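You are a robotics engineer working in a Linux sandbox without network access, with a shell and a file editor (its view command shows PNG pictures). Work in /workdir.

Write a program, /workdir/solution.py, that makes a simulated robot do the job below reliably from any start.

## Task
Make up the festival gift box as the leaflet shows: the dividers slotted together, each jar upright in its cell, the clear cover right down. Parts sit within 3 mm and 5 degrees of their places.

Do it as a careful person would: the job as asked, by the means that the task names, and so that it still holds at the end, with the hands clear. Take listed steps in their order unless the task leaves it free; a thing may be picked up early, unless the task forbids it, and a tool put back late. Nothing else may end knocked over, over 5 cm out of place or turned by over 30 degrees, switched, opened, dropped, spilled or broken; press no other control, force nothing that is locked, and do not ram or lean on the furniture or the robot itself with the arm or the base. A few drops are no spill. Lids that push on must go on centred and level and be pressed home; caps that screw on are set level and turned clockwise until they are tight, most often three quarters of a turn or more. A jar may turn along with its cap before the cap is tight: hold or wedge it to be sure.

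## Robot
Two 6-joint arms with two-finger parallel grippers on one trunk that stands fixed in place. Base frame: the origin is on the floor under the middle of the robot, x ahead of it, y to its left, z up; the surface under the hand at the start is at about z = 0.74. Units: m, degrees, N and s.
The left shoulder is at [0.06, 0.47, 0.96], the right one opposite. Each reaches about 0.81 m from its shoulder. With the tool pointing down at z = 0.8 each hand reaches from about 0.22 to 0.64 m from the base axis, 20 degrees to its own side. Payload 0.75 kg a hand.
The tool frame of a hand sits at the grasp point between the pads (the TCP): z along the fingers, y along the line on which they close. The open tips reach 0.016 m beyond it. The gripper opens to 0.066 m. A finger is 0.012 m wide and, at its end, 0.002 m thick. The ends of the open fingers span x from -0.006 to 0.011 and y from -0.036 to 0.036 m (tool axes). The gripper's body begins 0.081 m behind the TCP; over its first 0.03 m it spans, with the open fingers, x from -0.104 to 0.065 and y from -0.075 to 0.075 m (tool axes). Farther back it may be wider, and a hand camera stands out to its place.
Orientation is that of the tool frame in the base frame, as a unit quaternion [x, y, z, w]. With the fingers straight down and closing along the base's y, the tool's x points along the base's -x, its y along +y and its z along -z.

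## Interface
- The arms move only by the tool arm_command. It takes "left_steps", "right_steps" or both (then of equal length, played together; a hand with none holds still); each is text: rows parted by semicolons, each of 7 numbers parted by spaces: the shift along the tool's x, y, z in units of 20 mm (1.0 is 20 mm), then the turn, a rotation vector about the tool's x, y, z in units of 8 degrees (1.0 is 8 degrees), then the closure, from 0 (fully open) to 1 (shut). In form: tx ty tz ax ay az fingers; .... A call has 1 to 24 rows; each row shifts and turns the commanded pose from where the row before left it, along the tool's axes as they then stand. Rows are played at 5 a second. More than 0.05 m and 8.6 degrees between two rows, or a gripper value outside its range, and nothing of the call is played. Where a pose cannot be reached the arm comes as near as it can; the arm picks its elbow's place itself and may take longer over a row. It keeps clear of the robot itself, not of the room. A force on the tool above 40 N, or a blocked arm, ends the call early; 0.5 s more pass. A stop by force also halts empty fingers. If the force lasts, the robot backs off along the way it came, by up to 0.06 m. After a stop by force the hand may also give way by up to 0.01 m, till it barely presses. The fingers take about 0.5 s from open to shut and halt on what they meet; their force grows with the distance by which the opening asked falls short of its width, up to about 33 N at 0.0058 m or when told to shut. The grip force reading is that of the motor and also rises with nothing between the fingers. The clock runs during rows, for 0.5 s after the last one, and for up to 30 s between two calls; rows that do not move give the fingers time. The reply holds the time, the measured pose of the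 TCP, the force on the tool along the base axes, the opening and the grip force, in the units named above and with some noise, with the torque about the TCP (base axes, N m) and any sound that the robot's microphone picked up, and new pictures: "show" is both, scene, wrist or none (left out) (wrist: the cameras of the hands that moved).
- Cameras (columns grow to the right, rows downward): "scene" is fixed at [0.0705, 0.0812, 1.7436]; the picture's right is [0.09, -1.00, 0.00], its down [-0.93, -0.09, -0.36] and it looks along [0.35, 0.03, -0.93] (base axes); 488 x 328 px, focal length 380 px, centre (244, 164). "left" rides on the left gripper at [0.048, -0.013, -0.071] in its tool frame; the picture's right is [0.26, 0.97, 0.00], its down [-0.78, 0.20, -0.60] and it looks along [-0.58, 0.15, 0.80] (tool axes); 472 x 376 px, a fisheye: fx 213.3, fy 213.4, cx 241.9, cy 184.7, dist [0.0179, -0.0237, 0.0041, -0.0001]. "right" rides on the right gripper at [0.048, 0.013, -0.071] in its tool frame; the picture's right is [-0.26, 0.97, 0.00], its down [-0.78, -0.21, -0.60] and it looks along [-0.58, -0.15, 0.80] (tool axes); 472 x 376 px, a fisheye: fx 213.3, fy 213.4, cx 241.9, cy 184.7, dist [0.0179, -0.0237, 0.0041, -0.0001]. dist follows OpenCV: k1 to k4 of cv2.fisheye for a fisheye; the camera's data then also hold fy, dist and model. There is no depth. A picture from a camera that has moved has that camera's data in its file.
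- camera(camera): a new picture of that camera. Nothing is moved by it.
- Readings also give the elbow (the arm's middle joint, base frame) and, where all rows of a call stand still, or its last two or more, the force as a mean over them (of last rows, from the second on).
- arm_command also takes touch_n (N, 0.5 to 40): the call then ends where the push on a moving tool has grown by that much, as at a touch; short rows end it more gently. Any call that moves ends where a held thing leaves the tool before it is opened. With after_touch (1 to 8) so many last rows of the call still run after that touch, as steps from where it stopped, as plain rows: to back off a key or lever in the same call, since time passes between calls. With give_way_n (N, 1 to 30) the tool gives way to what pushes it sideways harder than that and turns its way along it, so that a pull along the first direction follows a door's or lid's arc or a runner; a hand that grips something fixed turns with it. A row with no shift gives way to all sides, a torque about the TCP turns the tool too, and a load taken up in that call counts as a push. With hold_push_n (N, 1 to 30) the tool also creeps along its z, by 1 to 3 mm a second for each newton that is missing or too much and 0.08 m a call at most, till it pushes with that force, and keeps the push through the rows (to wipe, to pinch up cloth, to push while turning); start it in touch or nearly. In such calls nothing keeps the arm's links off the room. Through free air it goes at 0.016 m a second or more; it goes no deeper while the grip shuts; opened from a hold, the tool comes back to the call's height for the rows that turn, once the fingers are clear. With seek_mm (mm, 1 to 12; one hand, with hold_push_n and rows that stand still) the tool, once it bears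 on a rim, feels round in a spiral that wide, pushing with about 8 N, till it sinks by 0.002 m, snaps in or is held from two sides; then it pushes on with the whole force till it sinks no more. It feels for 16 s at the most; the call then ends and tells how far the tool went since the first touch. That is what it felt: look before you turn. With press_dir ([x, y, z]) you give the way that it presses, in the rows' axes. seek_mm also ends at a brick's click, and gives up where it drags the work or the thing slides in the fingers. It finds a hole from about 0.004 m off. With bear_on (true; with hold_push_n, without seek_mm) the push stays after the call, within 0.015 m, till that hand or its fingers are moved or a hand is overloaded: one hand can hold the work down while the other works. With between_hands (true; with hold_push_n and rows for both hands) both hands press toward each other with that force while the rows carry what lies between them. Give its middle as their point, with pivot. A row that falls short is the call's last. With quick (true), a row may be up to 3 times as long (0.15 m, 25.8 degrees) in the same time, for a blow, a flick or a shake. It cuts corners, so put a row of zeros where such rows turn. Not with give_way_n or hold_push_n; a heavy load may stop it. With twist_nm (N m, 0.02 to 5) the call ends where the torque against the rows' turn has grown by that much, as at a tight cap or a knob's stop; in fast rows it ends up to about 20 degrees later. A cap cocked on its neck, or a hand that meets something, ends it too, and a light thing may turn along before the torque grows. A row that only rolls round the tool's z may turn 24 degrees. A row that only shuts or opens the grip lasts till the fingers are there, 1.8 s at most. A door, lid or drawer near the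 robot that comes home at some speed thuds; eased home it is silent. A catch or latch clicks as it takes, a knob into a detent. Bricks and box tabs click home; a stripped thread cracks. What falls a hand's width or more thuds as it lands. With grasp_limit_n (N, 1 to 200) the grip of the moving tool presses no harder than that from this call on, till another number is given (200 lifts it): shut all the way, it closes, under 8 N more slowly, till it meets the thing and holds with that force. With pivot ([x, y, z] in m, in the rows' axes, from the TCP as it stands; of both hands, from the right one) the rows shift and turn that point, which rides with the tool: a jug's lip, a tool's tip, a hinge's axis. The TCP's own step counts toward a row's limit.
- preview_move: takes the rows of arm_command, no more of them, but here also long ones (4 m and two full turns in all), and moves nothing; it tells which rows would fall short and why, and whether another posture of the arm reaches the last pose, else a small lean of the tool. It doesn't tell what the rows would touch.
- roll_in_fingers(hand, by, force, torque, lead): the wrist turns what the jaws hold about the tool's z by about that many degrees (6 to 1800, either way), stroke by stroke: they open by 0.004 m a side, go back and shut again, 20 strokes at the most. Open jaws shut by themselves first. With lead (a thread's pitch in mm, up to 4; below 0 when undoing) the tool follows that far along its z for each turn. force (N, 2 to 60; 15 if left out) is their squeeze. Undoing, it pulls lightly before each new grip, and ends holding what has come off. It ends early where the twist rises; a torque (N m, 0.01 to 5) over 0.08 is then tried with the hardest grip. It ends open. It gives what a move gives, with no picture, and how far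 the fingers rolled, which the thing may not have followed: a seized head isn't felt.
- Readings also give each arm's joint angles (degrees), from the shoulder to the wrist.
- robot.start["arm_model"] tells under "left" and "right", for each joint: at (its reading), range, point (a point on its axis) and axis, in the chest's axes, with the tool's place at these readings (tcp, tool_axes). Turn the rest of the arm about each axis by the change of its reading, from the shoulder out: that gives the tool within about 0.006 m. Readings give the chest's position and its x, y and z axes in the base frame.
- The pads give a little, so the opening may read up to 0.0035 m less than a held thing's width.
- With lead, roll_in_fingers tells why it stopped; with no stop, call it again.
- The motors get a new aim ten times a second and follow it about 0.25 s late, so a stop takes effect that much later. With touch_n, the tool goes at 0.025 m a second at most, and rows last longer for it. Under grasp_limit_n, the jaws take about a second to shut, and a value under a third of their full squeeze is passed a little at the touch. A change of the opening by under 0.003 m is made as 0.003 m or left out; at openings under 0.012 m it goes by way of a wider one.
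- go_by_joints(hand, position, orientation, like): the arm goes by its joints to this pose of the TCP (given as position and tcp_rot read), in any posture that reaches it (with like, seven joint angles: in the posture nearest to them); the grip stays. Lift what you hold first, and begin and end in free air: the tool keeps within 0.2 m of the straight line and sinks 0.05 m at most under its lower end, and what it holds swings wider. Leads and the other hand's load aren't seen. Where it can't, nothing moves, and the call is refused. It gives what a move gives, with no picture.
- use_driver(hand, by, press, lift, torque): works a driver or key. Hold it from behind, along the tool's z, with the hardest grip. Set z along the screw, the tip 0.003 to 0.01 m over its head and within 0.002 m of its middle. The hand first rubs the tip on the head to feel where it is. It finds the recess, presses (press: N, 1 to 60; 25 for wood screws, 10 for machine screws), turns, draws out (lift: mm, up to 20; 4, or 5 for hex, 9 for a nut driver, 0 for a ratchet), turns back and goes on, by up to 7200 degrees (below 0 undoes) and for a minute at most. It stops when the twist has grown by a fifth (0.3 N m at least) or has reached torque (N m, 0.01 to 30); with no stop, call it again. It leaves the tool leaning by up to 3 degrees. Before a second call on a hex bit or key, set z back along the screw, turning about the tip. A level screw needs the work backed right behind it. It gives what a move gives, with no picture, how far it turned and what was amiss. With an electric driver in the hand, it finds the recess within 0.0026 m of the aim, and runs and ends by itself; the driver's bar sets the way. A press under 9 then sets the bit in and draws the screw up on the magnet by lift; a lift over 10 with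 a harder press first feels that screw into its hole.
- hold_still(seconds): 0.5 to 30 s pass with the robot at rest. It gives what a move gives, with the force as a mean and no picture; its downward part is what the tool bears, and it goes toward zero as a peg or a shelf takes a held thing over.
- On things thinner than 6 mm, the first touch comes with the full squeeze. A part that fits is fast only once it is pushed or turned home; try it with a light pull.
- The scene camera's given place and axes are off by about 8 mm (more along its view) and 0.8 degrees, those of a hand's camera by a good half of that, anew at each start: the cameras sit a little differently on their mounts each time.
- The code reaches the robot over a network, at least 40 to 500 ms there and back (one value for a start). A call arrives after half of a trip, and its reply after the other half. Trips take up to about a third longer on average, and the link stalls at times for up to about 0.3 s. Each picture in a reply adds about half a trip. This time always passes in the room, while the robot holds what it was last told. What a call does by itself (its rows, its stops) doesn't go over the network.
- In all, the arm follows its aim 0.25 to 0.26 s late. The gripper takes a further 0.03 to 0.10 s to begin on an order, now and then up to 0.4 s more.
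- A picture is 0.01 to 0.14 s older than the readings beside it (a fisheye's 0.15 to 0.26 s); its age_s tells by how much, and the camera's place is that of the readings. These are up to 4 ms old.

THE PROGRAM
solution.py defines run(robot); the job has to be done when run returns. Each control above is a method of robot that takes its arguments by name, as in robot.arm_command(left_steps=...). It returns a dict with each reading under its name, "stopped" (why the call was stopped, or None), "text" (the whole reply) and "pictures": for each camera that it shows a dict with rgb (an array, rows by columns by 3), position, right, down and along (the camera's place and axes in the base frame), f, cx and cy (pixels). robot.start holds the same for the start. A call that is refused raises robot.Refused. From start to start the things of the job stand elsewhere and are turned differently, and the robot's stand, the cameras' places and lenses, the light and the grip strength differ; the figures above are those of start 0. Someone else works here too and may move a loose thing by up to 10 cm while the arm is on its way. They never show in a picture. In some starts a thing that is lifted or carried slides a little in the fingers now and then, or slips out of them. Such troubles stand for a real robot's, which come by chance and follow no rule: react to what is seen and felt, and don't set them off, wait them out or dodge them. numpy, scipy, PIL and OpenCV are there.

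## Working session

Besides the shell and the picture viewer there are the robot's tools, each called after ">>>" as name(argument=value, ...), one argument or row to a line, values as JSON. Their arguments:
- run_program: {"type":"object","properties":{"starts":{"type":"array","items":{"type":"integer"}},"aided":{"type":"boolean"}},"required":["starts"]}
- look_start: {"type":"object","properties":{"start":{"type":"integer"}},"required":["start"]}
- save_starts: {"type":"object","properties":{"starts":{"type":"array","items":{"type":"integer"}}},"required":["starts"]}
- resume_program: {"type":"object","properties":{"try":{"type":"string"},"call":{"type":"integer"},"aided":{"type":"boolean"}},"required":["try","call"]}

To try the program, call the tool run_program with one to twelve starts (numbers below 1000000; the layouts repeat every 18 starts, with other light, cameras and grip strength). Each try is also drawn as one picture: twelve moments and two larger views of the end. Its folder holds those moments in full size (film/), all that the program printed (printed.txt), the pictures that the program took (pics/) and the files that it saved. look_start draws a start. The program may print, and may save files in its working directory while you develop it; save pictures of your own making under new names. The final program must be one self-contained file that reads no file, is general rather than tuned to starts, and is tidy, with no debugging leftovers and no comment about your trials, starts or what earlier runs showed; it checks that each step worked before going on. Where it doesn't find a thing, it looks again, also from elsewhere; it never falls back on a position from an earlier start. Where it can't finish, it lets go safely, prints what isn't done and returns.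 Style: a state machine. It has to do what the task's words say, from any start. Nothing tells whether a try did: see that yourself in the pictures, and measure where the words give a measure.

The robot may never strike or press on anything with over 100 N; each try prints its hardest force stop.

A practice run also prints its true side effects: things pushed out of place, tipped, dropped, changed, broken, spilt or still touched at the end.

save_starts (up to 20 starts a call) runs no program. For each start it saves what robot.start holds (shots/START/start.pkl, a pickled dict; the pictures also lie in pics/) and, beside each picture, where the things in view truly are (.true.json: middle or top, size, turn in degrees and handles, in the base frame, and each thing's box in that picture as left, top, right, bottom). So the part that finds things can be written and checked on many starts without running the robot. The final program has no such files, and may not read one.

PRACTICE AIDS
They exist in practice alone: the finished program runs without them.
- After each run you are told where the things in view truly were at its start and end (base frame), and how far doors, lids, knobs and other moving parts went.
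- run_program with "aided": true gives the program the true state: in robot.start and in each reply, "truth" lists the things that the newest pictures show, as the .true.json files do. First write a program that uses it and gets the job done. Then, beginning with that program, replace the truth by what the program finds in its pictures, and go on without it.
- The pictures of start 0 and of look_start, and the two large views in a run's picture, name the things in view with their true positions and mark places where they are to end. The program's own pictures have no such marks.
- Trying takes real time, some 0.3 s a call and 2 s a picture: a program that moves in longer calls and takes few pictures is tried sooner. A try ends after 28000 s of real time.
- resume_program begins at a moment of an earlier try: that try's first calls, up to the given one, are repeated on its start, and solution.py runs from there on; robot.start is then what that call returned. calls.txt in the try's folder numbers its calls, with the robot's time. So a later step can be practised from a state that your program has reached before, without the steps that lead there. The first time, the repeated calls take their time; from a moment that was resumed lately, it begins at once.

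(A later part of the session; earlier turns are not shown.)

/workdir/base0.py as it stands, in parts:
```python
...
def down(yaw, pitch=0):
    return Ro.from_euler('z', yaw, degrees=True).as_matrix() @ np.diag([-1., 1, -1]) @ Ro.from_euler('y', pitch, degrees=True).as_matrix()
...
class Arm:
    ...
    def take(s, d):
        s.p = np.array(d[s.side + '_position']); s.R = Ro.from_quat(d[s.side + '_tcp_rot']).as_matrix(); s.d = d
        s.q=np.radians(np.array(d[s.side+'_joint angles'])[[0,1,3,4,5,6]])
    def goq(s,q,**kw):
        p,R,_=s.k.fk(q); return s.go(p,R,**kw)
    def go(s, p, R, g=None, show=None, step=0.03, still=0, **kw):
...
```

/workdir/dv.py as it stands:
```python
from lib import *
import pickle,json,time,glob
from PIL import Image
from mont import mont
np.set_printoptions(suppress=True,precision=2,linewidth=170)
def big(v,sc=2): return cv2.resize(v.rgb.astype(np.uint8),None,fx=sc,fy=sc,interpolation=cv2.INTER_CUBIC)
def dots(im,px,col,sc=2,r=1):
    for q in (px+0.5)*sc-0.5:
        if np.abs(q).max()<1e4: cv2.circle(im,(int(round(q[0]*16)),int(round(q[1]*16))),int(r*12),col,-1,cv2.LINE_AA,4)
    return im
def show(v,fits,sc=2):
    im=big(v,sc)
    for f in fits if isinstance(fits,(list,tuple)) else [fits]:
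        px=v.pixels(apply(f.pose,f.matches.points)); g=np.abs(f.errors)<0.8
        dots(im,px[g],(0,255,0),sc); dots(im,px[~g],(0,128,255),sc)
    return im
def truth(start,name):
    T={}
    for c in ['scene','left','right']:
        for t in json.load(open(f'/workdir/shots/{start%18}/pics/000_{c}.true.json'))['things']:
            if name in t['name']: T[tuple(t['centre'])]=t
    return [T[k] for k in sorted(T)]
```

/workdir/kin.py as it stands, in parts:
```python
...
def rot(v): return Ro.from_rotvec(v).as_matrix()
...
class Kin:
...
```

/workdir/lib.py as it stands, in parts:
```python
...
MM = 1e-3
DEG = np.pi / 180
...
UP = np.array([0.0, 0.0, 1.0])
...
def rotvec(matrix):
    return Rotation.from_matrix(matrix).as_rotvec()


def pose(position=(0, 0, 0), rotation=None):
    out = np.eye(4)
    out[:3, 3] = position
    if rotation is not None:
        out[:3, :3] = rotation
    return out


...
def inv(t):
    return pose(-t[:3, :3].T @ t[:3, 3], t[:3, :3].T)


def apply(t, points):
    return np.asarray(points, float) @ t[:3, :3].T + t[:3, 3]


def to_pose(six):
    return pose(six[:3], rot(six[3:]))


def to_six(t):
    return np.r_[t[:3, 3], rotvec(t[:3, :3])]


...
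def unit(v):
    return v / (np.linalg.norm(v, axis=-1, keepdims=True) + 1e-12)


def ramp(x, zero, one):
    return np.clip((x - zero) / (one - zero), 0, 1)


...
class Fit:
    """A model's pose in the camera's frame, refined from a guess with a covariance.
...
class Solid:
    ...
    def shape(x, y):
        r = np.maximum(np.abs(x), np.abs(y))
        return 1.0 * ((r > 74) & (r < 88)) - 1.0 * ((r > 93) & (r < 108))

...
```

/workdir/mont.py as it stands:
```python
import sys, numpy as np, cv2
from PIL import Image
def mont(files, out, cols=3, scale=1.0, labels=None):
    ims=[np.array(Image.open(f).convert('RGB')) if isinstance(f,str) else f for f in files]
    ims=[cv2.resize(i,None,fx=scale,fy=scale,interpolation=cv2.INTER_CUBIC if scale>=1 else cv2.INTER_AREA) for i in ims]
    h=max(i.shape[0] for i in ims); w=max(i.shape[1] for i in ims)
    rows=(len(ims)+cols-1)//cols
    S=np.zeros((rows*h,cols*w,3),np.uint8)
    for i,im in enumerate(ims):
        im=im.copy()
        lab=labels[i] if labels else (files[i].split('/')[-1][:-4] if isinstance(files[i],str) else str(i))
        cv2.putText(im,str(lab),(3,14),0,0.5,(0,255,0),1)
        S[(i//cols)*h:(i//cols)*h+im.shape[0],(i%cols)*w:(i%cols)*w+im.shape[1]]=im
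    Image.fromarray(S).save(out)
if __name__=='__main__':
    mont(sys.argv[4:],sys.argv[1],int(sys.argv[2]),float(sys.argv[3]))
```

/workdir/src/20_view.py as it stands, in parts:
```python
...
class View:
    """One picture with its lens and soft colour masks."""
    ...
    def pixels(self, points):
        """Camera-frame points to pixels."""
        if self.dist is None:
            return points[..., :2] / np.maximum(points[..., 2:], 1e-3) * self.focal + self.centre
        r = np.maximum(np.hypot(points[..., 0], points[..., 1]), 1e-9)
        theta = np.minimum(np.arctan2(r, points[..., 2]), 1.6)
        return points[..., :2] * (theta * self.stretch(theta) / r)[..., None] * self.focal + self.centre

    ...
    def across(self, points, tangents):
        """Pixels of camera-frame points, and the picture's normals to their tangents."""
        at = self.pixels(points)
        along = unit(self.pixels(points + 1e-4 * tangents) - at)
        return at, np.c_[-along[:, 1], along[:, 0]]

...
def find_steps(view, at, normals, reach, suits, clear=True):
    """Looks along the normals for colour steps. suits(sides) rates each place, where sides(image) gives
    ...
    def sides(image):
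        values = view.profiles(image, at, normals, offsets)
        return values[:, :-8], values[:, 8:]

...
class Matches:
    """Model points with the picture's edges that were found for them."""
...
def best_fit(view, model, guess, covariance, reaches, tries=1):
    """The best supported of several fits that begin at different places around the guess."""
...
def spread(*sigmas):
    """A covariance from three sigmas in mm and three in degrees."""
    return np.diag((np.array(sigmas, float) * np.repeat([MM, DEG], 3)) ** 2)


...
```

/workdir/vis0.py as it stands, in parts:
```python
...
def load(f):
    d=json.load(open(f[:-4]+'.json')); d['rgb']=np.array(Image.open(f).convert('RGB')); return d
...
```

```bash
cd /workdir; cat > k1.py <<'E'
from dv import *
from kin import Kin
out=pickle.load(open('g2.pkl','rb'))
def twists(k,q):
    R=np.eye(3);t=np.zeros(3);A=[];P=[]
    for i in range(6):
        A.append(R@k.ax[i]);P.append(R@k.pt[i]+t)
        Ri=rot(k.ax[i]*(q[i]-k.q0[i])); t=t+R@(k.pt[i]-Ri@k.pt[i]);R=R@Ri
    return np.array(A),np.array(P),R@k.p0+t
def design(k,l,C,terms):
    q=l['qm']; A,P,p=twists(k,q); c=C[:3,3]
    J=np.vstack([np.cross(A,c-P).T,A.T])
    pts=[(P[1]+P[2])/2,(P[2]+P[4])/2,(P[4]+p)/2]; m=[0.8,0.9,0.9]; own=[2,4,6]
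    tq=np.array([sum(mi*np.cross(A[j],x-P[j])@(-UP)*9.81 for mi,x,o in zip(m,pts,own) if j<o) for j in range(6)])
    cols=[];sig=[];nm=[]
    def add(M,s,n): 
        cols.append(M);sig.extend(s*np.ones(M.shape[1]));nm.extend([n]*M.shape[1])
    add(J,2*DEG,'dq')
    R=C[:3,:3]; Z=np.zeros((3,3))
    add(np.vstack([R,Z]),4*MM,'mt'); add(np.vstack([Z,R]),0.6*DEG,'mr')
    if 'sag' in terms: add((J*tq/np.array([1,8,4,1,1,1]))[:,1:5],1*DEG,'sag')
    if 'base' in terms: add(np.vstack([np.eye(3),Z]),3*MM,'bt'); add(np.vstack([np.cross(np.eye(3)[:2],c-P[0]).T,np.eye(3)[:,:2]]),0.5*DEG,'br')
    if 'lash' in terms: add(J*np.sign(l['cq']-q),0.3*DEG,'lash')
    if 'glash' in terms: add((J*np.tanh(tq/0.05))[:,3:5],0.3*DEG,'glash')
    if 'gain' in terms: add(J*(q-k.q0),0.01,'gain')
    if 'len' in terms: add(np.vstack([np.array([unit(P[2]-P[1]),unit(P[4]-P[2])]).T,np.zeros((3,2))]),2*MM,'len')
    return np.hstack(cols),np.array(sig),nm
for terms in ([],['sag'],['sag','base'],['sag','base','lash'],['sag','base','gain'],['sag','base','len'],['sag','base','lash','gain','len','glash']):
  print(terms)
  for (st,side),(res,B,am) in out.items():
    k=Kin(am); res=[r for r in res if r[4]>0.62]
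    H=[];Y=[];W=[]
    for l,C,T,info,sh,su in res:
        M,sig,nm=design(k,l,C,terms); Cm=B@inv(T)
        y=np.r_[Cm[:3,3]-C[:3,3],rotvec(Cm[:3,:3]@C[:3,:3].T)]
        # to box-frame twist
        Rb=B[:3,:3]; d=Cm[:3,3]-B[:3,3]; S=np.cross(np.eye(3),d)
        G=np.block([[Rb.T,Rb.T@np.array([[0,-d[2],d[1]],[d[2],0,-d[0]],[-d[1],d[0],0]])],[np.zeros((3,3)),Rb.T]])
        H.append(np.hstack([G@M,-np.eye(6)[:,[0,1,5]]]));Y.append(G@y);W.append(np.linalg.inv(np.linalg.inv(info)+spread(.5,.5,.5,.15,.15,.15)))
    sig=np.r_[sig,0.4*MM,0.4*MM,0.3*DEG]
    A=np.diag(1/sig**2)+sum(h.T@w@h for h,w in zip(H,W)); x=np.linalg.solve(A,sum(h.T@w@y for h,w,y in zip(H,W,Y)))
    E=np.array([y-h@x for h,y in zip(H,Y)])/np.repeat([MM,DEG],3)
    print('  ',st,side,len(res),'rms',np.sqrt((E**2).mean(0)))
    if len(terms) in (6,):
        for n in dict.fromkeys(nm): print('       ',n,x[:-3][np.array(nm)==n]/(MM if n in('mt','bt','len') else 0.01 if n=='gain' else DEG),end='')
        print()
E
python3 k1.py
```

```text
[]
   0 left 24 rms [0.71 0.77 0.64 0.33 0.25 0.13]
   0 right 12 rms [0.59 0.57 0.57 0.16 0.18 0.13]
   4 left 28 rms [0.72 1.09 0.7  0.32 0.31 0.24]
   4 right 28 rms [0.88 0.46 0.88 0.31 0.32 0.25]
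   13 left 27 rms [0.82 0.82 0.57 0.31 0.39 0.31]
   13 right 28 rms [1.01 1.47 1.1  0.38 0.27 0.22]
['sag']
   0 left 24 rms [0.66 0.74 0.51 0.33 0.25 0.13]
   0 right 12 rms [0.58 0.46 0.58 0.15 0.17 0.12]
   4 left 28 rms [0.72 1.07 0.67 0.3  0.32 0.24]
   4 right 28 rms [0.87 0.48 0.8  0.31 0.32 0.26]
   13 left 27 rms [0.83 0.8  0.58 0.3  0.38 0.31]
   13 right 28 rms [0.97 1.47 1.15 0.37 0.27 0.21]
['sag', 'base']
   0 left 24 rms [0.56 0.66 0.5  0.28 0.21 0.13]
   0 right 12 rms [0.53 0.41 0.51 0.15 0.18 0.12]
   4 left 28 rms [0.71 0.99 0.68 0.26 0.28 0.23]
   4 right 28 rms [0.84 0.43 0.68 0.26 0.31 0.25]
   13 left 27 rms [0.82 0.8  0.58 0.28 0.37 0.31]
   13 right 28 rms [0.97 1.37 1.16 0.35 0.26 0.2 ]
['sag', 'base', 'lash']
   0 left 24 rms [0.53 0.57 0.51 0.28 0.2  0.11]
   0 right 12 rms [0.41 0.35 0.49 0.14 0.17 0.11]
   4 left 28 rms [0.66 0.79 0.71 0.25 0.29 0.22]
   4 right 28 rms [0.82 0.38 0.64 0.26 0.3  0.26]
   13 left 27 rms [0.77 0.75 0.57 0.29 0.37 0.31]
   13 right 28 rms [0.82 1.43 1.21 0.35 0.26 0.22]
['sag', 'base', 'gain']
   0 left 24 rms [0.56 0.63 0.44 0.26 0.19 0.13]
   0 right 12 rms [0.51 0.41 0.44 0.14 0.17 0.11]
   4 left 28 rms [0.71 0.99 0.7  0.26 0.26 0.22]
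   4 right 28 rms [0.84 0.4  0.7  0.26 0.3  0.26]
   13 left 27 rms [0.84 0.78 0.55 0.27 0.37 0.29]
   13 right 28 rms [0.83 1.34 1.14 0.33 0.26 0.2 ]
['sag', 'base', 'len']
   0 left 24 rms [0.58 0.65 0.5  0.27 0.2  0.13]
   0 right 12 rms [0.51 0.41 0.5  0.15 0.18 0.12]
   4 left 28 rms [0.73 0.98 0.69 0.25 0.26 0.23]
   4 right 28 rms [0.84 0.41 0.69 0.26 0.3  0.25]
   13 left 27 rms [0.79 0.82 0.58 0.28 0.37 0.31]
   13 right 28 rms [0.85 1.34 1.13 0.34 0.26 0.2 ]
['sag', 'base', 'lash', 'gain', 'len', 'glash']
   0 left 24 rms [0.54 0.52 0.45 0.25 0.18 0.11]
        dq [-0.01  0.28  0.03 -0.12 -0.96 -4.65]        mt [-2.55  2.42 -0.83]        mr [ 0.29 -0.15  0.44]        sag [ 0.02 -1.   -0.66 -0.65]        bt [-4.35  1.54  3.02]        br [0.62 0.49]        lash [-0.02  0.02 -0.    0.01 -0.02 -0.07]        glash [0.02 0.06]        gain [-0.41 -0.05  0.43 -0.33 -0.15 -0.06]        len [-1.1 -1.8]
   0 right 12 rms [0.33 0.29 0.43 0.15 0.16 0.1 ]
        dq [-1.15  0.65 -0.08  2.05  3.67 -2.88]        mt [-3.33  1.04  8.59]        mr [ 0.4   0.2  -0.09]        sag [-0.14 -0.55  0.28 -0.28]        bt [ 5.24 -0.62  0.92]        br [-0.06  0.08]        lash [ 0.02 -0.01 -0.03 -0.04 -0.03 -0.05]        glash [-0.18 -0.06]        gain [-0.95  0.29 -0.23 -0.16 -0.82 -0.14]        len [-0.86  0.13]
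   4 left 28 rms [0.68 0.8  0.67 0.23 0.26 0.22]
        dq [-0.11  0.84  0.68  0.02 -0.06  2.21]        mt [ 1.91  1.24 -0.22]        mr [ 0.21  0.03 -0.25]        sag [-1.09 -1.51 -0.44  0.22]        bt [-1.35 -0.6   2.82]        br [0.82 0.5 ]        lash [ 0.01 -0.03 -0.09  0.   -0.04 -0.04]        glash [-0.07 -0.03]        gain [-0.28  0.7  -0.13 -0.61 -0.28 -0.27]        len [-0.08 -3.  ]
   4 right 28 rms [0.82 0.34 0.63 0.27 0.3  0.26]
        dq [ 1.5  -0.09 -0.34 -4.16  0.08 -1.04]        mt [ 3.1  -1.51 -9.74]        mr [-0.15 -0.03 -0.19]        sag [-0.3   0.03  0.27 -0.63]        bt [1.6  0.3  2.71]        br [-1.07  0.49]        lash [-0.01 -0.02  0.   -0.06 -0.   -0.03]        glash [-0.05  0.1 ]        gain [-0.18 -0.02 -0.15  0.11 -0.29 -0.13]        len [-0.21 -0.11]
   13 left 27 rms [0.78 0.74 0.54 0.27 0.37 0.29]
        dq [-0.05 -0.16  0.24  0.63  0.62  1.69]        mt [-5.43 -2.17  1.56]        mr [ 0.03 -0.11 -0.08]        sag [ 0.45 -0.96  0.17  0.13]        bt [0.86 1.31 1.91]        br [0.07 0.32]        lash [ 0.01 -0.02 -0.05  0.01  0.03  0.01]        glash [-0.07 -0.07]        gain [-0.58 -0.55  0.03 -0.73 -0.5  -0.4 ]        len [-0.53 -0.37]
   13 right 28 rms [0.7  1.34 1.16 0.33 0.26 0.21]
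        dq [ 0.13 -0.41  0.87  0.56 -2.02 -1.41]        mt [ 3.05  3.73 -8.26]        mr [0.37 0.37 0.03]        sag [-0.13 -0.49 -0.12 -0.06]        bt [-0.78 -0.9   1.35]        br [-0.58  0.21]        lash [-0.03 -0.02 -0.04  0.02 -0.02 -0.11]        glash [-0.1  -0.01]        gain [-0.05 -0.22 -0.62 -0.92 -0.75 -0.35]        len [-2.54 -1.31]
```

```bash
cd /workdir; cat > g4.py <<'E'
from dv import *
ims=[]
for st,side in ((4,'left'),(13,'right')):
    d=pickle.load(open(f'shots/{st}/start.pkl','rb')); v=View(d['pictures'][side])
    T=pose(d[side+'_position'],Rotation.from_quat(d[side+'_tcp_rot']).as_matrix()); M=inv(v.read_pose)@T
    g=(255*(np.clip(v.rgb/130,0,1))**0.6).astype(np.uint8)
    im=cv2.resize(g,None,fx=3,fy=3,interpolation=cv2.INTER_CUBIC)
    P=np.array([[x,y,z] for x in (-6,6) for y in (-33,33) for z in (16,0)])*MM
    dots(im,v.pixels(apply(M,P)),(255,0,0),3,3)
    ims.append(im[330:1080])
mont(ims,'v/a.png',1,1)
E
python3 g4.py
```

```text
(no output)
```

View /workdir/v/a.png

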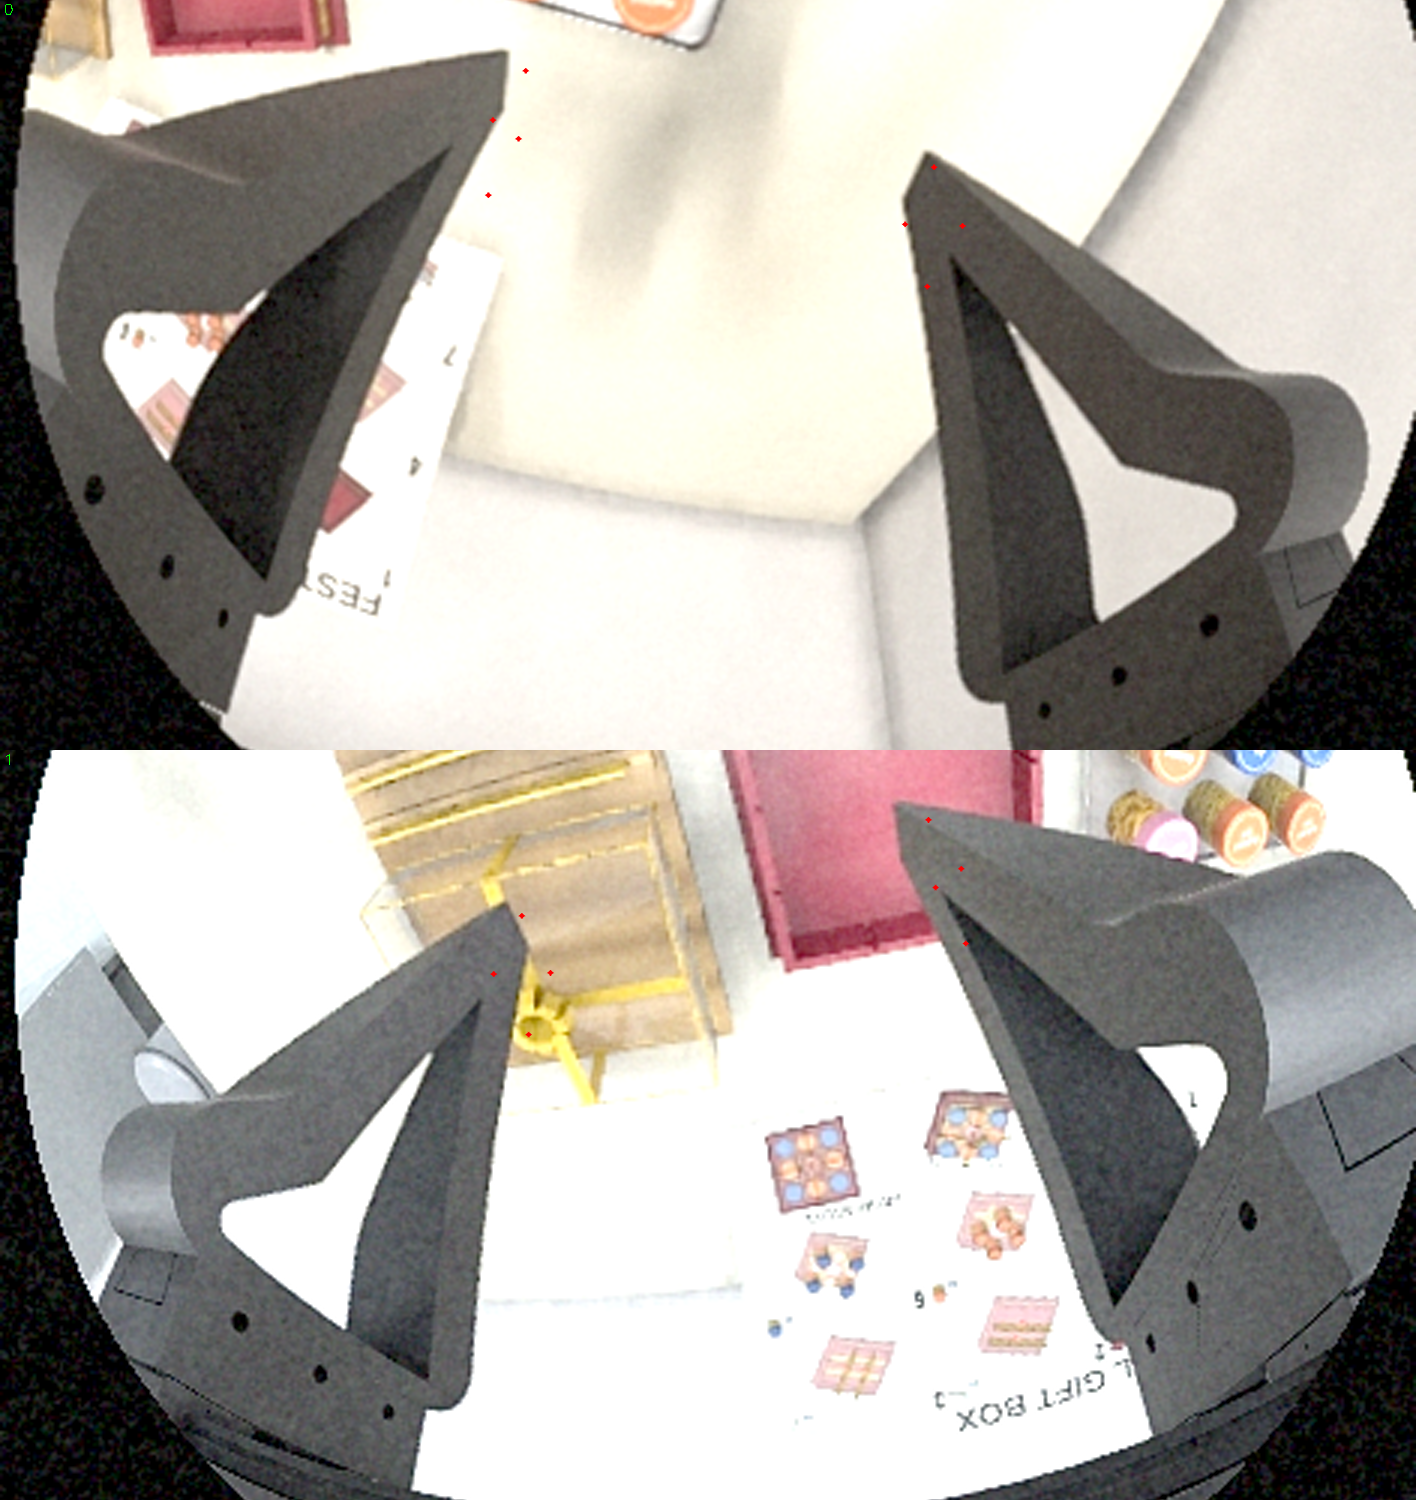

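```bash
cd /workdir; cat > f1.py <<'E'
from dv import *
from scipy.optimize import least_squares
def outline(p,half):
    ax,ay,bx,by,ci,ox,oy=p
    A=np.array([ax,ay,16]);B=np.array([bx,by,16])
    segs=[(A+[ox*30,oy*30,-30],A,14),(A,B,6),(B,B+[ci*40,0,-40],16)]
    P=[];T=[];S=[]
    for s in (1,-1):
        for a,b,n in segs:
            u=np.linspace(0,1,n+2)[1:-1,None]; q=(a+(b-a)*u+[0,half,0])*[1,s,1]
            P.append(q*MM);T.append(np.tile(unit((b-a)*[1,s,1])*s,(n,1)))
    return np.vstack(P),np.vstack(T)
class Fingers:
    def __init__(s,p,half): s.P,s.T=outline(p,half)
    def match(s,view,t,reach):
        at,n=view.across(apply(t,s.P),s.T@t[:3,:3].T)
        def suits(sides):
            a,b=sides(view.open); return ramp(SG*(a-b),0.2,0.7)
        f=find_steps(view,at,n,reach,suits,clear=False)
        m=Matches(view,s.P,at,n,f); m.idx=np.nonzero(f[1])[0]; m.expected=len(at); return m
data=[]
for st in range(18):
    d=pickle.load(open(f'shots/{st}/start.pkl','rb'))
    for side in ('left','right'):
        v=View(d['pictures'][side]); T=pose(d[side+'_position'],Rotation.from_quat(d[side+'_tcp_rot']).as_matrix())
        data.append((st,side,v,inv(v.read_pose)@T,d[side+'_gripper_width']/MM/2))
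p=np.array([6,2,-6,0,0,0.15,0.35])
for SG in (1,-1): print(SG,Fit(data[8][2],Fingers(p,33),data[8][3],spread(5,5,5,.5,.5,.5),(25,15,8,4)).support)
SG=max((1,-1),key=lambda s:(globals().update(SG=s),Fit(data[8][2],Fingers(p,33),data[8][3],spread(5,5,5,.5,.5,.5),(25,15,8,4)).support)[1])
def cam_cov(M):
    R=M[:3,:3].T; c=inv(M)[:3,3]; K=np.array([[0,-c[2],c[1]],[c[2],0,-c[0]],[-c[1],c[0],0]])
    G=np.block([[R,K@R],[np.zeros((3,3)),R]]); return G@spread(4,4,7,.5,.5,.5)@G.T
for it in range(4):
    fits=[best_fit(v,Fingers(p,h),M,cam_cov(M),(28,20,12,8,4,3,2),3) for st,side,v,M,h in data]
    print(np.array([f.share for f in fits]))
    def res(x):
        out=[]
        for k,((st,side,v,M,h),f) in enumerate(zip(data,fits)):
            P,_=outline(x[:7],h); six=x[7+6*k:13+6*k]*1e-3; m=f.matches
            out.append(((v.pixels(apply(M@to_pose(six),P[m.idx]))-m.targets)*m.normals).sum(1)/0.4)
            out.append(np.linalg.solve(np.linalg.cholesky(cam_cov(M)),six)*.5)
        out.append((x[:4]-[6,2,-6,0])/[5,1,5,0.2])
        return np.concatenate(out)
    r=least_squares(res,np.r_[p,np.concatenate([f.six*1e3 for f in fits])],loss='soft_l1',max_nfev=6); p=r.x[:7]; print(p.round(3),np.median(np.abs(r.fun))*0.4)
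E=np.array([to_six(inv(M)@np.eye(4)@inv(inv(M)) if 0 else M@inv(f.pose)) for (st,side,v,M,h),f in zip(data,fits)])/np.repeat([MM,DEG],3)
print(E[0::2].mean(0),E[1::2].mean(0),E.std(0))
for k in (0,1,8,9,26,27): print(data[k][:2],E[k])
mont([show(data[k][2],fits[k],3)[300:750,350:1100] for k in (0,1,26,27)],'v/a.png',2,1)
E
python3 f1.py
```

```text
1 0.9773141016062482
-1 27.60188505123572
[0.38 0.33 0.42 0.4  0.36 0.36 0.44 0.38 0.39 0.49 0.39 0.3  0.39 0.38 0.4  0.43 0.33 0.44 0.41 0.43 0.41 0.39 0.48 0.42 0.38 0.4  0.45 0.48 0.46 0.36 0.39 0.44 0.4
 0.46 0.37 0.44]
[ 5.12  1.22 -5.67  0.69 -0.09  0.16  0.5 ] 0.3390543573485408
[0.72 0.69 0.78 0.77 0.67 0.67 0.81 0.72 0.75 0.69 0.69 0.59 0.68 0.69 0.78 0.78 0.64 0.76 0.75 0.73 0.77 0.62 0.73 0.76 0.76 0.79 0.71 0.72 0.74 0.67 0.7  0.71 0.72
 0.78 0.71 0.8 ]
[ 5.6   0.55 -5.05  0.58 -0.13  0.3   0.17] 0.1725204664078903
[0.81 0.82 0.84 0.79 0.79 0.79 0.91 0.86 0.88 0.78 0.82 0.83 0.85 0.8  0.88 0.9  0.79 0.87 0.82 0.73 0.86 0.65 0.81 0.8  0.89 0.87 0.78 0.78 0.82 0.74 0.84 0.79 0.81
 0.8  0.86 0.87]
[ 6.76 -0.16 -3.59 -0.1  -0.16  0.28  0.2 ] 0.13513811703784417
[0.85 0.87 0.88 0.83 0.84 0.83 0.95 0.94 0.93 0.83 0.87 0.92 0.92 0.84 0.91 0.92 0.86 0.89 0.86 0.78 0.89 0.69 0.81 0.81 0.95 0.94 0.8  0.8  0.85 0.79 0.88 0.84 0.84
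 0.84 0.89 0.92]
[ 7.97  0.08 -2.25 -0.01 -0.17  0.27  0.23] 0.10657598079698827
[ 0.7   1.63  1.81  0.04 -0.38 -0.63] [-1.5   1.14  2.73  0.01  0.37  0.51] [3.09 1.83 5.6  0.15 0.4  0.62]
(0, 'left') [-1.54  2.5   3.98  0.01 -0.38 -0.93]
(0, 'right') [-2.09 -1.72 13.6  -0.06  0.32  0.5 ]
(4, 'left') [ 3.18  2.41  2.02  0.07 -0.41 -0.55]
(4, 'right') [ 2.99  0.35 -7.34  0.2   0.53  0.69]
(13, 'left') [-5.17 -0.11  3.01  0.17 -0.59 -0.79]
(13, 'right') [ 2.83  3.2  -4.28  0.06  0.48  0.88]
```

View /workdir/v/a.png

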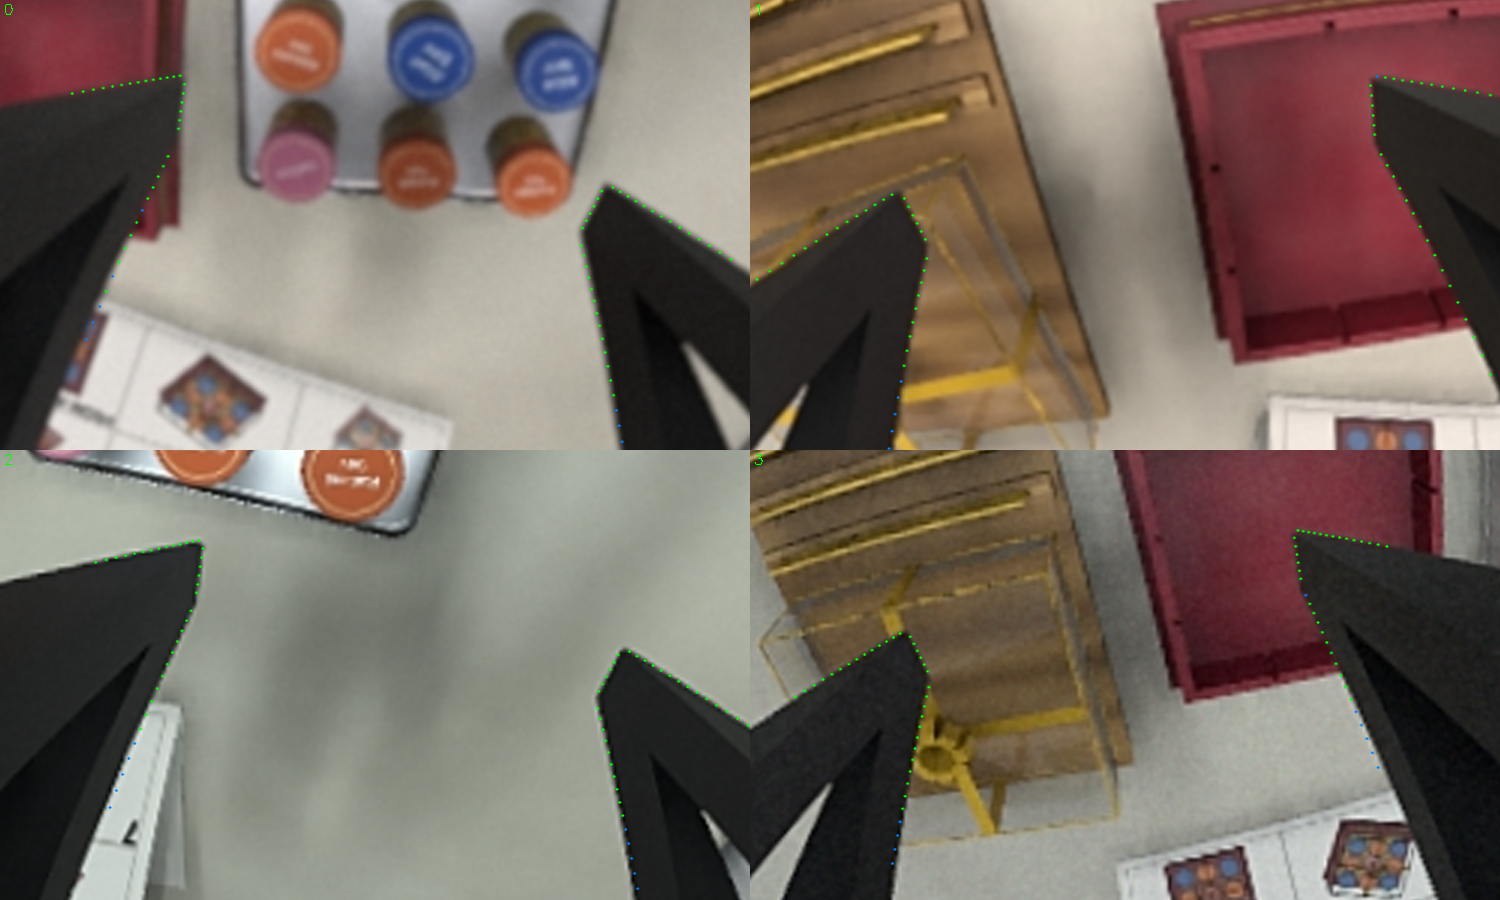

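```bash
cd /workdir; python3 - <<'E'
s=open('f1.py').read()
s=s.replace("ax,ay,bx,by,ci,ox,oy=p","ax,ay,bx,by,ci,ox,oy,cy,az,bz=p").replace("A=np.array([ax,ay,16]);B=np.array([bx,by,16])","A=np.array([ax,ay,az]);B=np.array([bx,by,bz])")
s=s.replace("B+[ci*40,0,-40],16","B+[ci*30,cy*30,-30],14").replace("p=np.array([6,2,-6,0,0,0.15,0.35])","p=np.array([8,0.1,-2.25,0,-0.17,0.27,0.23,0,16,16])")
s=s.replace("x[:7]","x[:10]").replace("x[7+6*k:13+6*k]","x[10+6*k:16+6*k]").replace("six)*.5)","six))").replace("out.append((x[:4]-[6,2,-6,0])/[5,1,5,0.2])","out.append((x[:10]-[8,1,-3,0,0,0.2,0.3,0,16,16])/[5,1,5,0.5,1,1,1,0.05,2,2])")
s=s.replace("max_nfev=6","max_nfev=12,x_scale='jac'").replace("range(4):","range(3):").replace("    print(np.array([f.share for f in fits]))\n","    print(np.percentile([f.share for f in fits],[0,50]))\n")
open('f1.py','w').write(s)
E
time python3 f1.py
```

```text
1 0.995227674167707
-1 62.96329798631359
[0.77 0.89]
[ 8.4   0.3  -1.39 -0.14 -0.32  0.22  0.38  0.08 16.38 15.42] 0.09439037147720085
[0.86 0.97]
[ 8.4   0.31 -1.43 -0.1  -0.34  0.21  0.41  0.09 16.38 15.49] 0.09359968196778011
[0.87 0.96]
[ 8.39  0.33 -1.43 -0.09 -0.34  0.21  0.41  0.09 16.42 15.5 ] 0.0910892069468203
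[ 0.07  0.32  0.11  0.03  0.08 -0.25] [-0.97 -0.19  0.98 -0.01 -0.04  0.16] [3.08 2.04 5.77 0.09 0.12 0.31]
(0, 'left') [-2.3   1.42  2.46  0.15  0.12 -0.46]
(0, 'right') [-1.81 -2.84 12.02  0.04 -0.05  0.21]
(4, 'left') [ 2.55  1.18  0.31  0.08  0.08 -0.22]
(4, 'right') [ 3.81 -1.53 -9.18 -0.01  0.05  0.19]
(13, 'left') [-5.81 -1.6   1.29  0.1  -0.14 -0.3 ]
(13, 'right') [ 3.46  1.93 -6.22  0.04  0.1   0.47]
real	0m42.009s
user	0m45.896s
sys	0m0.256s
```

```bash
cd /workdir; cat > k2.py <<'E'
from dv import *
from kin import Kin
def twists(k,q):
    R=np.eye(3);t=np.zeros(3);A=[];P=[]
    for i in range(6):
        A.append(R@k.ax[i]);P.append(R@k.pt[i]+t)
        Ri=rot(k.ax[i]*(q[i]-k.q0[i])); t=t+R@(k.pt[i]-Ri@k.pt[i]);R=R@Ri
    return np.array(A),np.array(P),R@k.p0+t
for st in (0,4,13):
    log,start=pickle.load(open(f'runs/008_start{st}/log.pkl','rb'))
    for side in ('left','right'):
        k=Kin(start['arm_model'][side]); L=[l for l in log if l['side']==side]
        if st==0 and side=='left': print(k.ax,k.pt*1000,k.p0*1000,np.degrees(k.lim).T)
        U=[];S=[];T=[];F=[]
        for a,b in zip(L[:-1],L[1:]):
            A,P,p=twists(k,b['qm']); pts=[(P[1]+P[2])/2,(P[2]+P[4])/2,(P[4]+p)/2]; m=[0.8,0.9,0.9]; own=[2,4,6]
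            T.append([sum(mi*np.cross(A[j],x-P[j])@(-UP)*9.81 for mi,x,o in zip(m,pts,own) if j<o) for j in range(6)])
            U.append((b['cq']-b['qm'])/DEG); S.append((b['qm']-a['qm'])/DEG)
            F.append(b['qm']/DEG-np.array(b['d'][side+'_joint angles'])[[0,1,3,4,5,6]])
        U,S,T,F=map(np.array,(U,S,T,F))
        s=''
        for j in range(6):
            p=S[:,j]>1.5; n=S[:,j]<-1.5
            s+=' | %5.2f(%.2f) %5.2f(%.2f)'%(U[p,j].mean(),U[p,j].std(),U[n,j].mean(),U[n,j].std())
        print(st,side[0],s); print('      fk',F.mean(0),F.std(0),'T',T.mean(0),T.std(0))
        if st==0 and side=='left':
            for j in (1,2,4):
                o=np.argsort(S[:,j]); print(j,S[o,j].round(1),U[o,j],T[o,j].round(1),sep='\n')
E
python3 k2.py
```

```text
[[ 0.    0.   -1.  ]
 [ 0.62  0.78  0.  ]
 [ 0.62  0.78  0.  ]
 [-0.78  0.62  0.08]
 [ 0.62  0.78 -0.  ]
 [ 0.01 -0.01  1.  ]] [[  60.   470.   912. ]
 [  60.   470.   960. ]
 [ 104.5  434.5 1260.5]
 [ 260.3  310.  1245.1]
 [ 338.1  247.7 1237.4]
 [ 337.2  248.5 1132.7]] [ 336.4  249.1 1037.7] [[-175. -104.    2. -175. -105. -175.]
 [ 175.   70.  178.  175.  126.  175.]]
0 l  |  0.11(0.11) -0.20(0.09) |  0.43(0.15) -1.23(0.55) |  0.27(0.26) -0.51(0.27) |  0.22(0.28)  0.01(0.14) |  0.13(0.23) -0.12(0.21) |  0.24(0.16) -0.34(0.31)
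      fk [-0.01 -0.    0.01  0.01 -0.01 -0.03] [0.03 0.06 0.08 0.05 0.08 0.07] T [ 0.    7.45  3.7   0.02  0.04 -0.  ] [0.   1.41 0.2  0.1  0.08 0.  ]
1
[-30.8 -27.9 -21.3 -18.5 -17.9 -15.4 -12.6 -11.7  -9.6  -6.1  -4.4  -3.5  -2.7  -2.1  -1.5   0.    0.7   2.6   3.2  11.9  15.1  16.4  18.8  19.5  23.6  24.3  28.9  44.7]
[-0.93 -1.28 -0.36 -0.89 -1.49 -1.36 -1.44 -1.75 -1.27 -1.67 -1.1  -2.13 -1.6   0.08 -1.46  0.03  0.61  0.61  0.18  0.54  0.55  0.39  0.35  0.52  0.28  0.29  0.35  0.69]
[5.8 6.1 4.1 5.3 6.8 5.5 6.9 8.3 6.7 7.3 5.8 9.2 8.9 8.3 6.7 6.9 7.8 9.2 9.5 7.4 7.7 8.6 9.3 7.5 9.1 8.5 6.4 9. ]
2
[-69.2 -49.1 -40.  -39.3 -32.4 -25.7 -21.7 -19.8 -18.   -6.9  -5.9  -4.8  -1.6  -0.8   3.7   8.3   8.9   9.9  10.   16.1  19.2  27.2  27.3  29.6  31.6  33.   45.2  52.2]
[-0.91 -0.4  -0.18 -0.49 -0.31 -0.52 -0.19 -0.7  -1.   -0.57 -0.07 -0.71 -0.59  0.04  0.42 -0.15  0.08  0.7   0.51  0.64  0.3   0.34  0.14  0.46  0.17 -0.06  0.32 -0.16]
[3.9 3.9 3.9 3.9 3.9 3.7 3.6 3.7 3.8 4.  3.9 3.9 3.5 4.  3.4 3.8 3.7 3.9 3.4 3.6 3.8 3.5 3.5 3.3 3.5 3.7 3.6 3.4]
4
[-30.  -26.  -23.  -20.6 -19.9 -15.3 -11.   -9.7  -8.9  -7.9  -6.   -5.7  -4.9  -3.9  -3.2  -1.2  -0.2   0.8   2.3   3.    7.3   9.9  15.4  22.4  28.8  29.4  29.5  37.5]
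[-0.49 -0.04  0.1   0.04 -0.06  0.24 -0.23 -0.09  0.07 -0.26 -0.43 -0.33 -0.34  0.12 -0.05 -0.36  0.03 -0.06  0.19 -0.34 -0.12  0.21  0.39 -0.04  0.3   0.08  0.28  0.39]
[ 0.1  0.1  0.1 -0.   0.1  0.3  0.1 -0.   0.2 -0.   0.   0.1 -0.1 -0.   0.2  0.1 -0.1  0.1 -0.  -0.1  0.   0.1  0.  -0.   0.  -0.  -0.  -0. ]
0 r  |  0.25(0.15) -0.02(0.09) |  0.91(0.34) -0.74(0.63) |  0.02(0.43) -0.62(0.50) | -0.34(0.22) -0.19(0.37) |  0.19(0.23) -0.21(0.23) |  0.40(0.34) -0.06(0.18)
      fk [-0.01  0.01 -0.03  0.    0.01 -0.02] [0.04 0.05 0.08 0.05 0.07 0.07] T [ 0.    7.76  3.82  0.01  0.08 -0.  ] [0.   1.18 0.15 0.1  0.08 0.  ]
4 l  |  0.06(0.10) -0.22(0.07) |  0.30(0.20) -1.57(0.56) |  0.51(0.31) -0.32(0.28) |  0.60(0.26)  0.43(0.13) | -0.03(0.22) -0.24(0.25) |  0.06(0.16) -0.36(0.23)
      fk [ 0.01  0.    0.   -0.01  0.   -0.  ] [0.04 0.04 0.06 0.05 0.07 0.08] T [ 0.    7.62  3.72  0.03  0.04 -0.  ] [0.   1.41 0.2  0.1  0.08 0.  ]
4 r  |  0.13(0.09) -0.09(0.11) |  0.94(0.05) -0.91(0.69) | -0.04(0.43) -0.89(0.18) | -0.08(0.33) -0.04(0.25) |  0.37(0.18)  0.01(0.24) |  0.11(0.27) -0.27(0.24)
      fk [ 0.01 -0.01  0.02 -0.01 -0.01  0.01] [0.04 0.05 0.07 0.05 0.08 0.07] T [0.   7.58 3.79 0.02 0.08 0.  ] [0.   1.15 0.15 0.1  0.08 0.  ]
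13 l  |  0.10(0.08) -0.14(0.11) |  0.50(0.14) -1.47(0.67) |  0.46(0.26) -0.51(0.24) |  0.59(0.23)  0.51(0.17) |  0.18(0.22) -0.17(0.25) | -0.04(0.21) -0.36(0.25)
      fk [-0.01 -0.02  0.03  0.01 -0.02 -0.02] [0.03 0.05 0.07 0.06 0.08 0.08] T [0.   7.57 3.71 0.02 0.04 0.  ] [0.   1.4  0.2  0.1  0.08 0.  ]
13 r  |  0.17(0.09) -0.12(0.14) |  0.86(0.18) -0.97(0.72) |  0.20(0.58) -0.55(0.33) | -0.33(0.27) -0.23(0.30) |  0.10(0.27) -0.39(0.32) |  0.27(0.18) -0.27(0.32)
      fk [ 0.    0.02 -0.01  0.02  0.02 -0.02] [0.03 0.04 0.06 0.04 0.07 0.07] T [ 0.    7.65  3.8   0.01  0.08 -0.  ] [0.   1.17 0.15 0.1  0.08 0.  ]
```

```bash
cd /workdir; cat > e1.py <<'E'
import time
def run(robot):
    import io,contextlib
    log=[]; out=[]
    with contextlib.redirect_stdout(io.StringIO()):
      L, Rr = Arm(robot, 'left', log), Arm(robot, 'right', log)
      rs=np.random.RandomState(1)
      for A,O,sg in ((Rr,L,-1),(L,Rr,1)):
        O.go([0.28,-sg*0.33,0.97],down(0))
        A.go([0.36,sg*0.03,0.87],down(-sg*50,-10))
        t0=time.time(); A.take(robot.hold_still(seconds=30)); A.take(robot.hold_still(seconds=30)); th=time.time()-t0
        A.go(A.cp,A.cR); q0=A.cq.copy(); n0=len(log)
        w=np.radians([0.3,1.3,0.7,0.4,0.4,0.4])
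        t0=time.time()
        for i in range(60):
            amp=[0.5,1.0,1.5][i//20]
            A.goq(q0+w*rs.uniform(-1,1,6)*amp,still=int(rs.choice([0,4,12])),step=0.045)
        out.append((A.side,n0,len(log),th,time.time()-t0))
    print(out)
    pickle.dump((log,out,robot.start), open('log.pkl', 'wb'))
E
cat base0.py e1.py > solution.py
```

```text
(no output)
```

>>> run_program(
  starts=[0,4],
)

```text
start 0: the program ran to its end; ended at 383 s after 130 calls; force stops 0; side effects: none; picture: runs/009_start0/film.png
truly, at the start (base frame, m): gift box middle [0.461, 0.048, 0.757], turned -90.0 degrees; card divider middle [0.281, -0.218, 0.764], turned -90.0 degrees; card divider middle [0.316, -0.218, 0.764], turned -90.0 degrees; card divider middle [0.351, -0.218, 0.764], turned -90.0 degrees; card divider middle [0.386, -0.218, 0.764], turned -90.0 degrees; aloo sev jar middle [0.392, 0.283, 0.77], turned -109.0 degrees; ratlami sev jar middle [0.453, 0.357, 0.77], turned -72.0 degrees; aloo sev jar middle [0.317, 0.344, 0.77], turned -85.0 degrees; ratlami sev jar middle [0.331, 0.209, 0.77], turned -98.0 degrees; gathiya jar middle [0.466, 0.222, 0.77], turned -61.0 degrees; ratlami sev jar middle [0.459, 0.29, 0.77], turned -74.0 degrees; aloo sev jar middle [0.324, 0.277, 0.77], turned -87.0 degrees; ratlami sev jar middle [0.398, 0.215, 0.77], turned -100.0 degrees; aloo sev jar middle [0.385, 0.351, 0.77], turned -63.0 degrees; clear cover middle [0.514, -0.223, 0.789], turned -173.0 degrees; divider board middle [0.431, -0.218, 0.749], turned -90.0 degrees
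truly, at the end (base frame, m): gift box middle [0.461, 0.048, 0.757], turned -90.0 degrees; card divider middle [0.281, -0.218, 0.764], turned -90.0 degrees; card divider middle [0.316, -0.218, 0.764], turned -90.0 degrees; card divider middle [0.351, -0.218, 0.764], turned -90.0 degrees; card divider middle [0.386, -0.218, 0.764], turned -90.0 degrees; aloo sev jar middle [0.392, 0.283, 0.77], turned -109.0 degrees; ratlami sev jar middle [0.453, 0.357, 0.77], turned -72.0 degrees; aloo sev jar middle [0.317, 0.344, 0.77], turned -85.0 degrees; ratlami sev jar middle [0.331, 0.209, 0.77], turned -98.0 degrees; gathiya jar middle [0.466, 0.222, 0.77], turned -61.0 degrees; ratlami sev jar middle [0.459, 0.29, 0.77], turned -74.0 degrees; aloo sev jar middle [0.324, 0.277, 0.77], turned -87.0 degrees; ratlami sev jar middle [0.398, 0.215, 0.77], turned -100.0 degrees; aloo sev jar middle [0.385, 0.351, 0.77], turned -63.0 degrees; clear cover middle [0.514, -0.223, 0.789], turned -173.0 degrees; divider board middle [0.431, -0.218, 0.749], turned -90.0 degrees
[('right', 3, 63, 45.006190061569214, 100.16724514961243), ('left', 66, 126, 49.72329568862915, 106.55692720413208)]

start 4: the program ran to its end; ended at 378 s after 130 calls; force stops 0; side effects: none; picture: runs/009_start4/film.png
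truly, at the start (base frame, m): gift box middle [0.474, 0.037, 0.757], turned -169.0 degrees; card divider middle [0.281, -0.219, 0.764], turned -91.0 degrees; card divider middle [0.316, -0.22, 0.764], turned -91.0 degrees; card divider middle [0.351, -0.221, 0.764], turned -91.0 degrees; card divider middle [0.386, -0.222, 0.764], turned -91.0 degrees; aloo sev jar middle [0.382, 0.282, 0.77], turned -117.0 degrees; ratlami sev jar middle [0.452, 0.347, 0.77], turned -80.0 degrees; aloo sev jar middle [0.316, 0.352, 0.77], turned -93.0 degrees; ratlami sev jar middle [0.311, 0.217, 0.77], turned -106.0 degrees; gathiya jar middle [0.447, 0.211, 0.77], turned -69.0 degrees; ratlami sev jar middle [0.45, 0.279, 0.77], turned -82.0 degrees; aloo sev jar middle [0.314, 0.284, 0.77], turned -95.0 degrees; ratlami sev jar middle [0.379, 0.214, 0.77], turned -108.0 degrees; aloo sev jar middle [0.384, 0.35, 0.77], turned -71.0 degrees; clear cover middle [0.504, -0.225, 0.789], turned -91.0 degrees; jar tray middle [0.382, 0.282, 0.746], turned -92.0 degrees
truly, at the end (base frame, m): gift box middle [0.474, 0.037, 0.757], turned -169.0 degrees; card divider middle [0.281, -0.219, 0.764], turned -91.0 degrees; card divider middle [0.316, -0.22, 0.764], turned -91.0 degrees; card divider middle [0.351, -0.221, 0.764], turned -91.0 degrees; card divider middle [0.386, -0.222, 0.764], turned -91.0 degrees; aloo sev jar middle [0.382, 0.282, 0.77], turned -117.0 degrees; ratlami sev jar middle [0.452, 0.347, 0.77], turned -80.0 degrees; aloo sev jar middle [0.316, 0.352, 0.77], turned -93.0 degrees; ratlami sev jar middle [0.311, 0.217, 0.77], turned -106.0 degrees; gathiya jar middle [0.447, 0.211, 0.77], turned -69.0 degrees; ratlami sev jar middle [0.45, 0.279, 0.77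], turned -82.0 degrees; aloo sev jar middle [0.314, 0.284, 0.77], turned -95.0 degrees; ratlami sev jar middle [0.379, 0.214, 0.77], turned -108.0 degrees; aloo sev jar middle [0.384, 0.35, 0.77], turned -71.0 degrees; clear cover middle [0.504, -0.225, 0.789], turned -91.0 degrees; jar tray middle [0.382, 0.282, 0.746], turned -92.0 degrees
[('right', 3, 63, 44.60091257095337, 95.46157622337341), ('left', 66, 126, 50.03773617744446, 105.94147253036499)]
```

```bash
ls /workdir/runs
```

```text
002_start1
003_start0
004_start0
005_start0
006_start0
007_start0
008_start0
008_start13
008_start4
009_start0
009_start4
```

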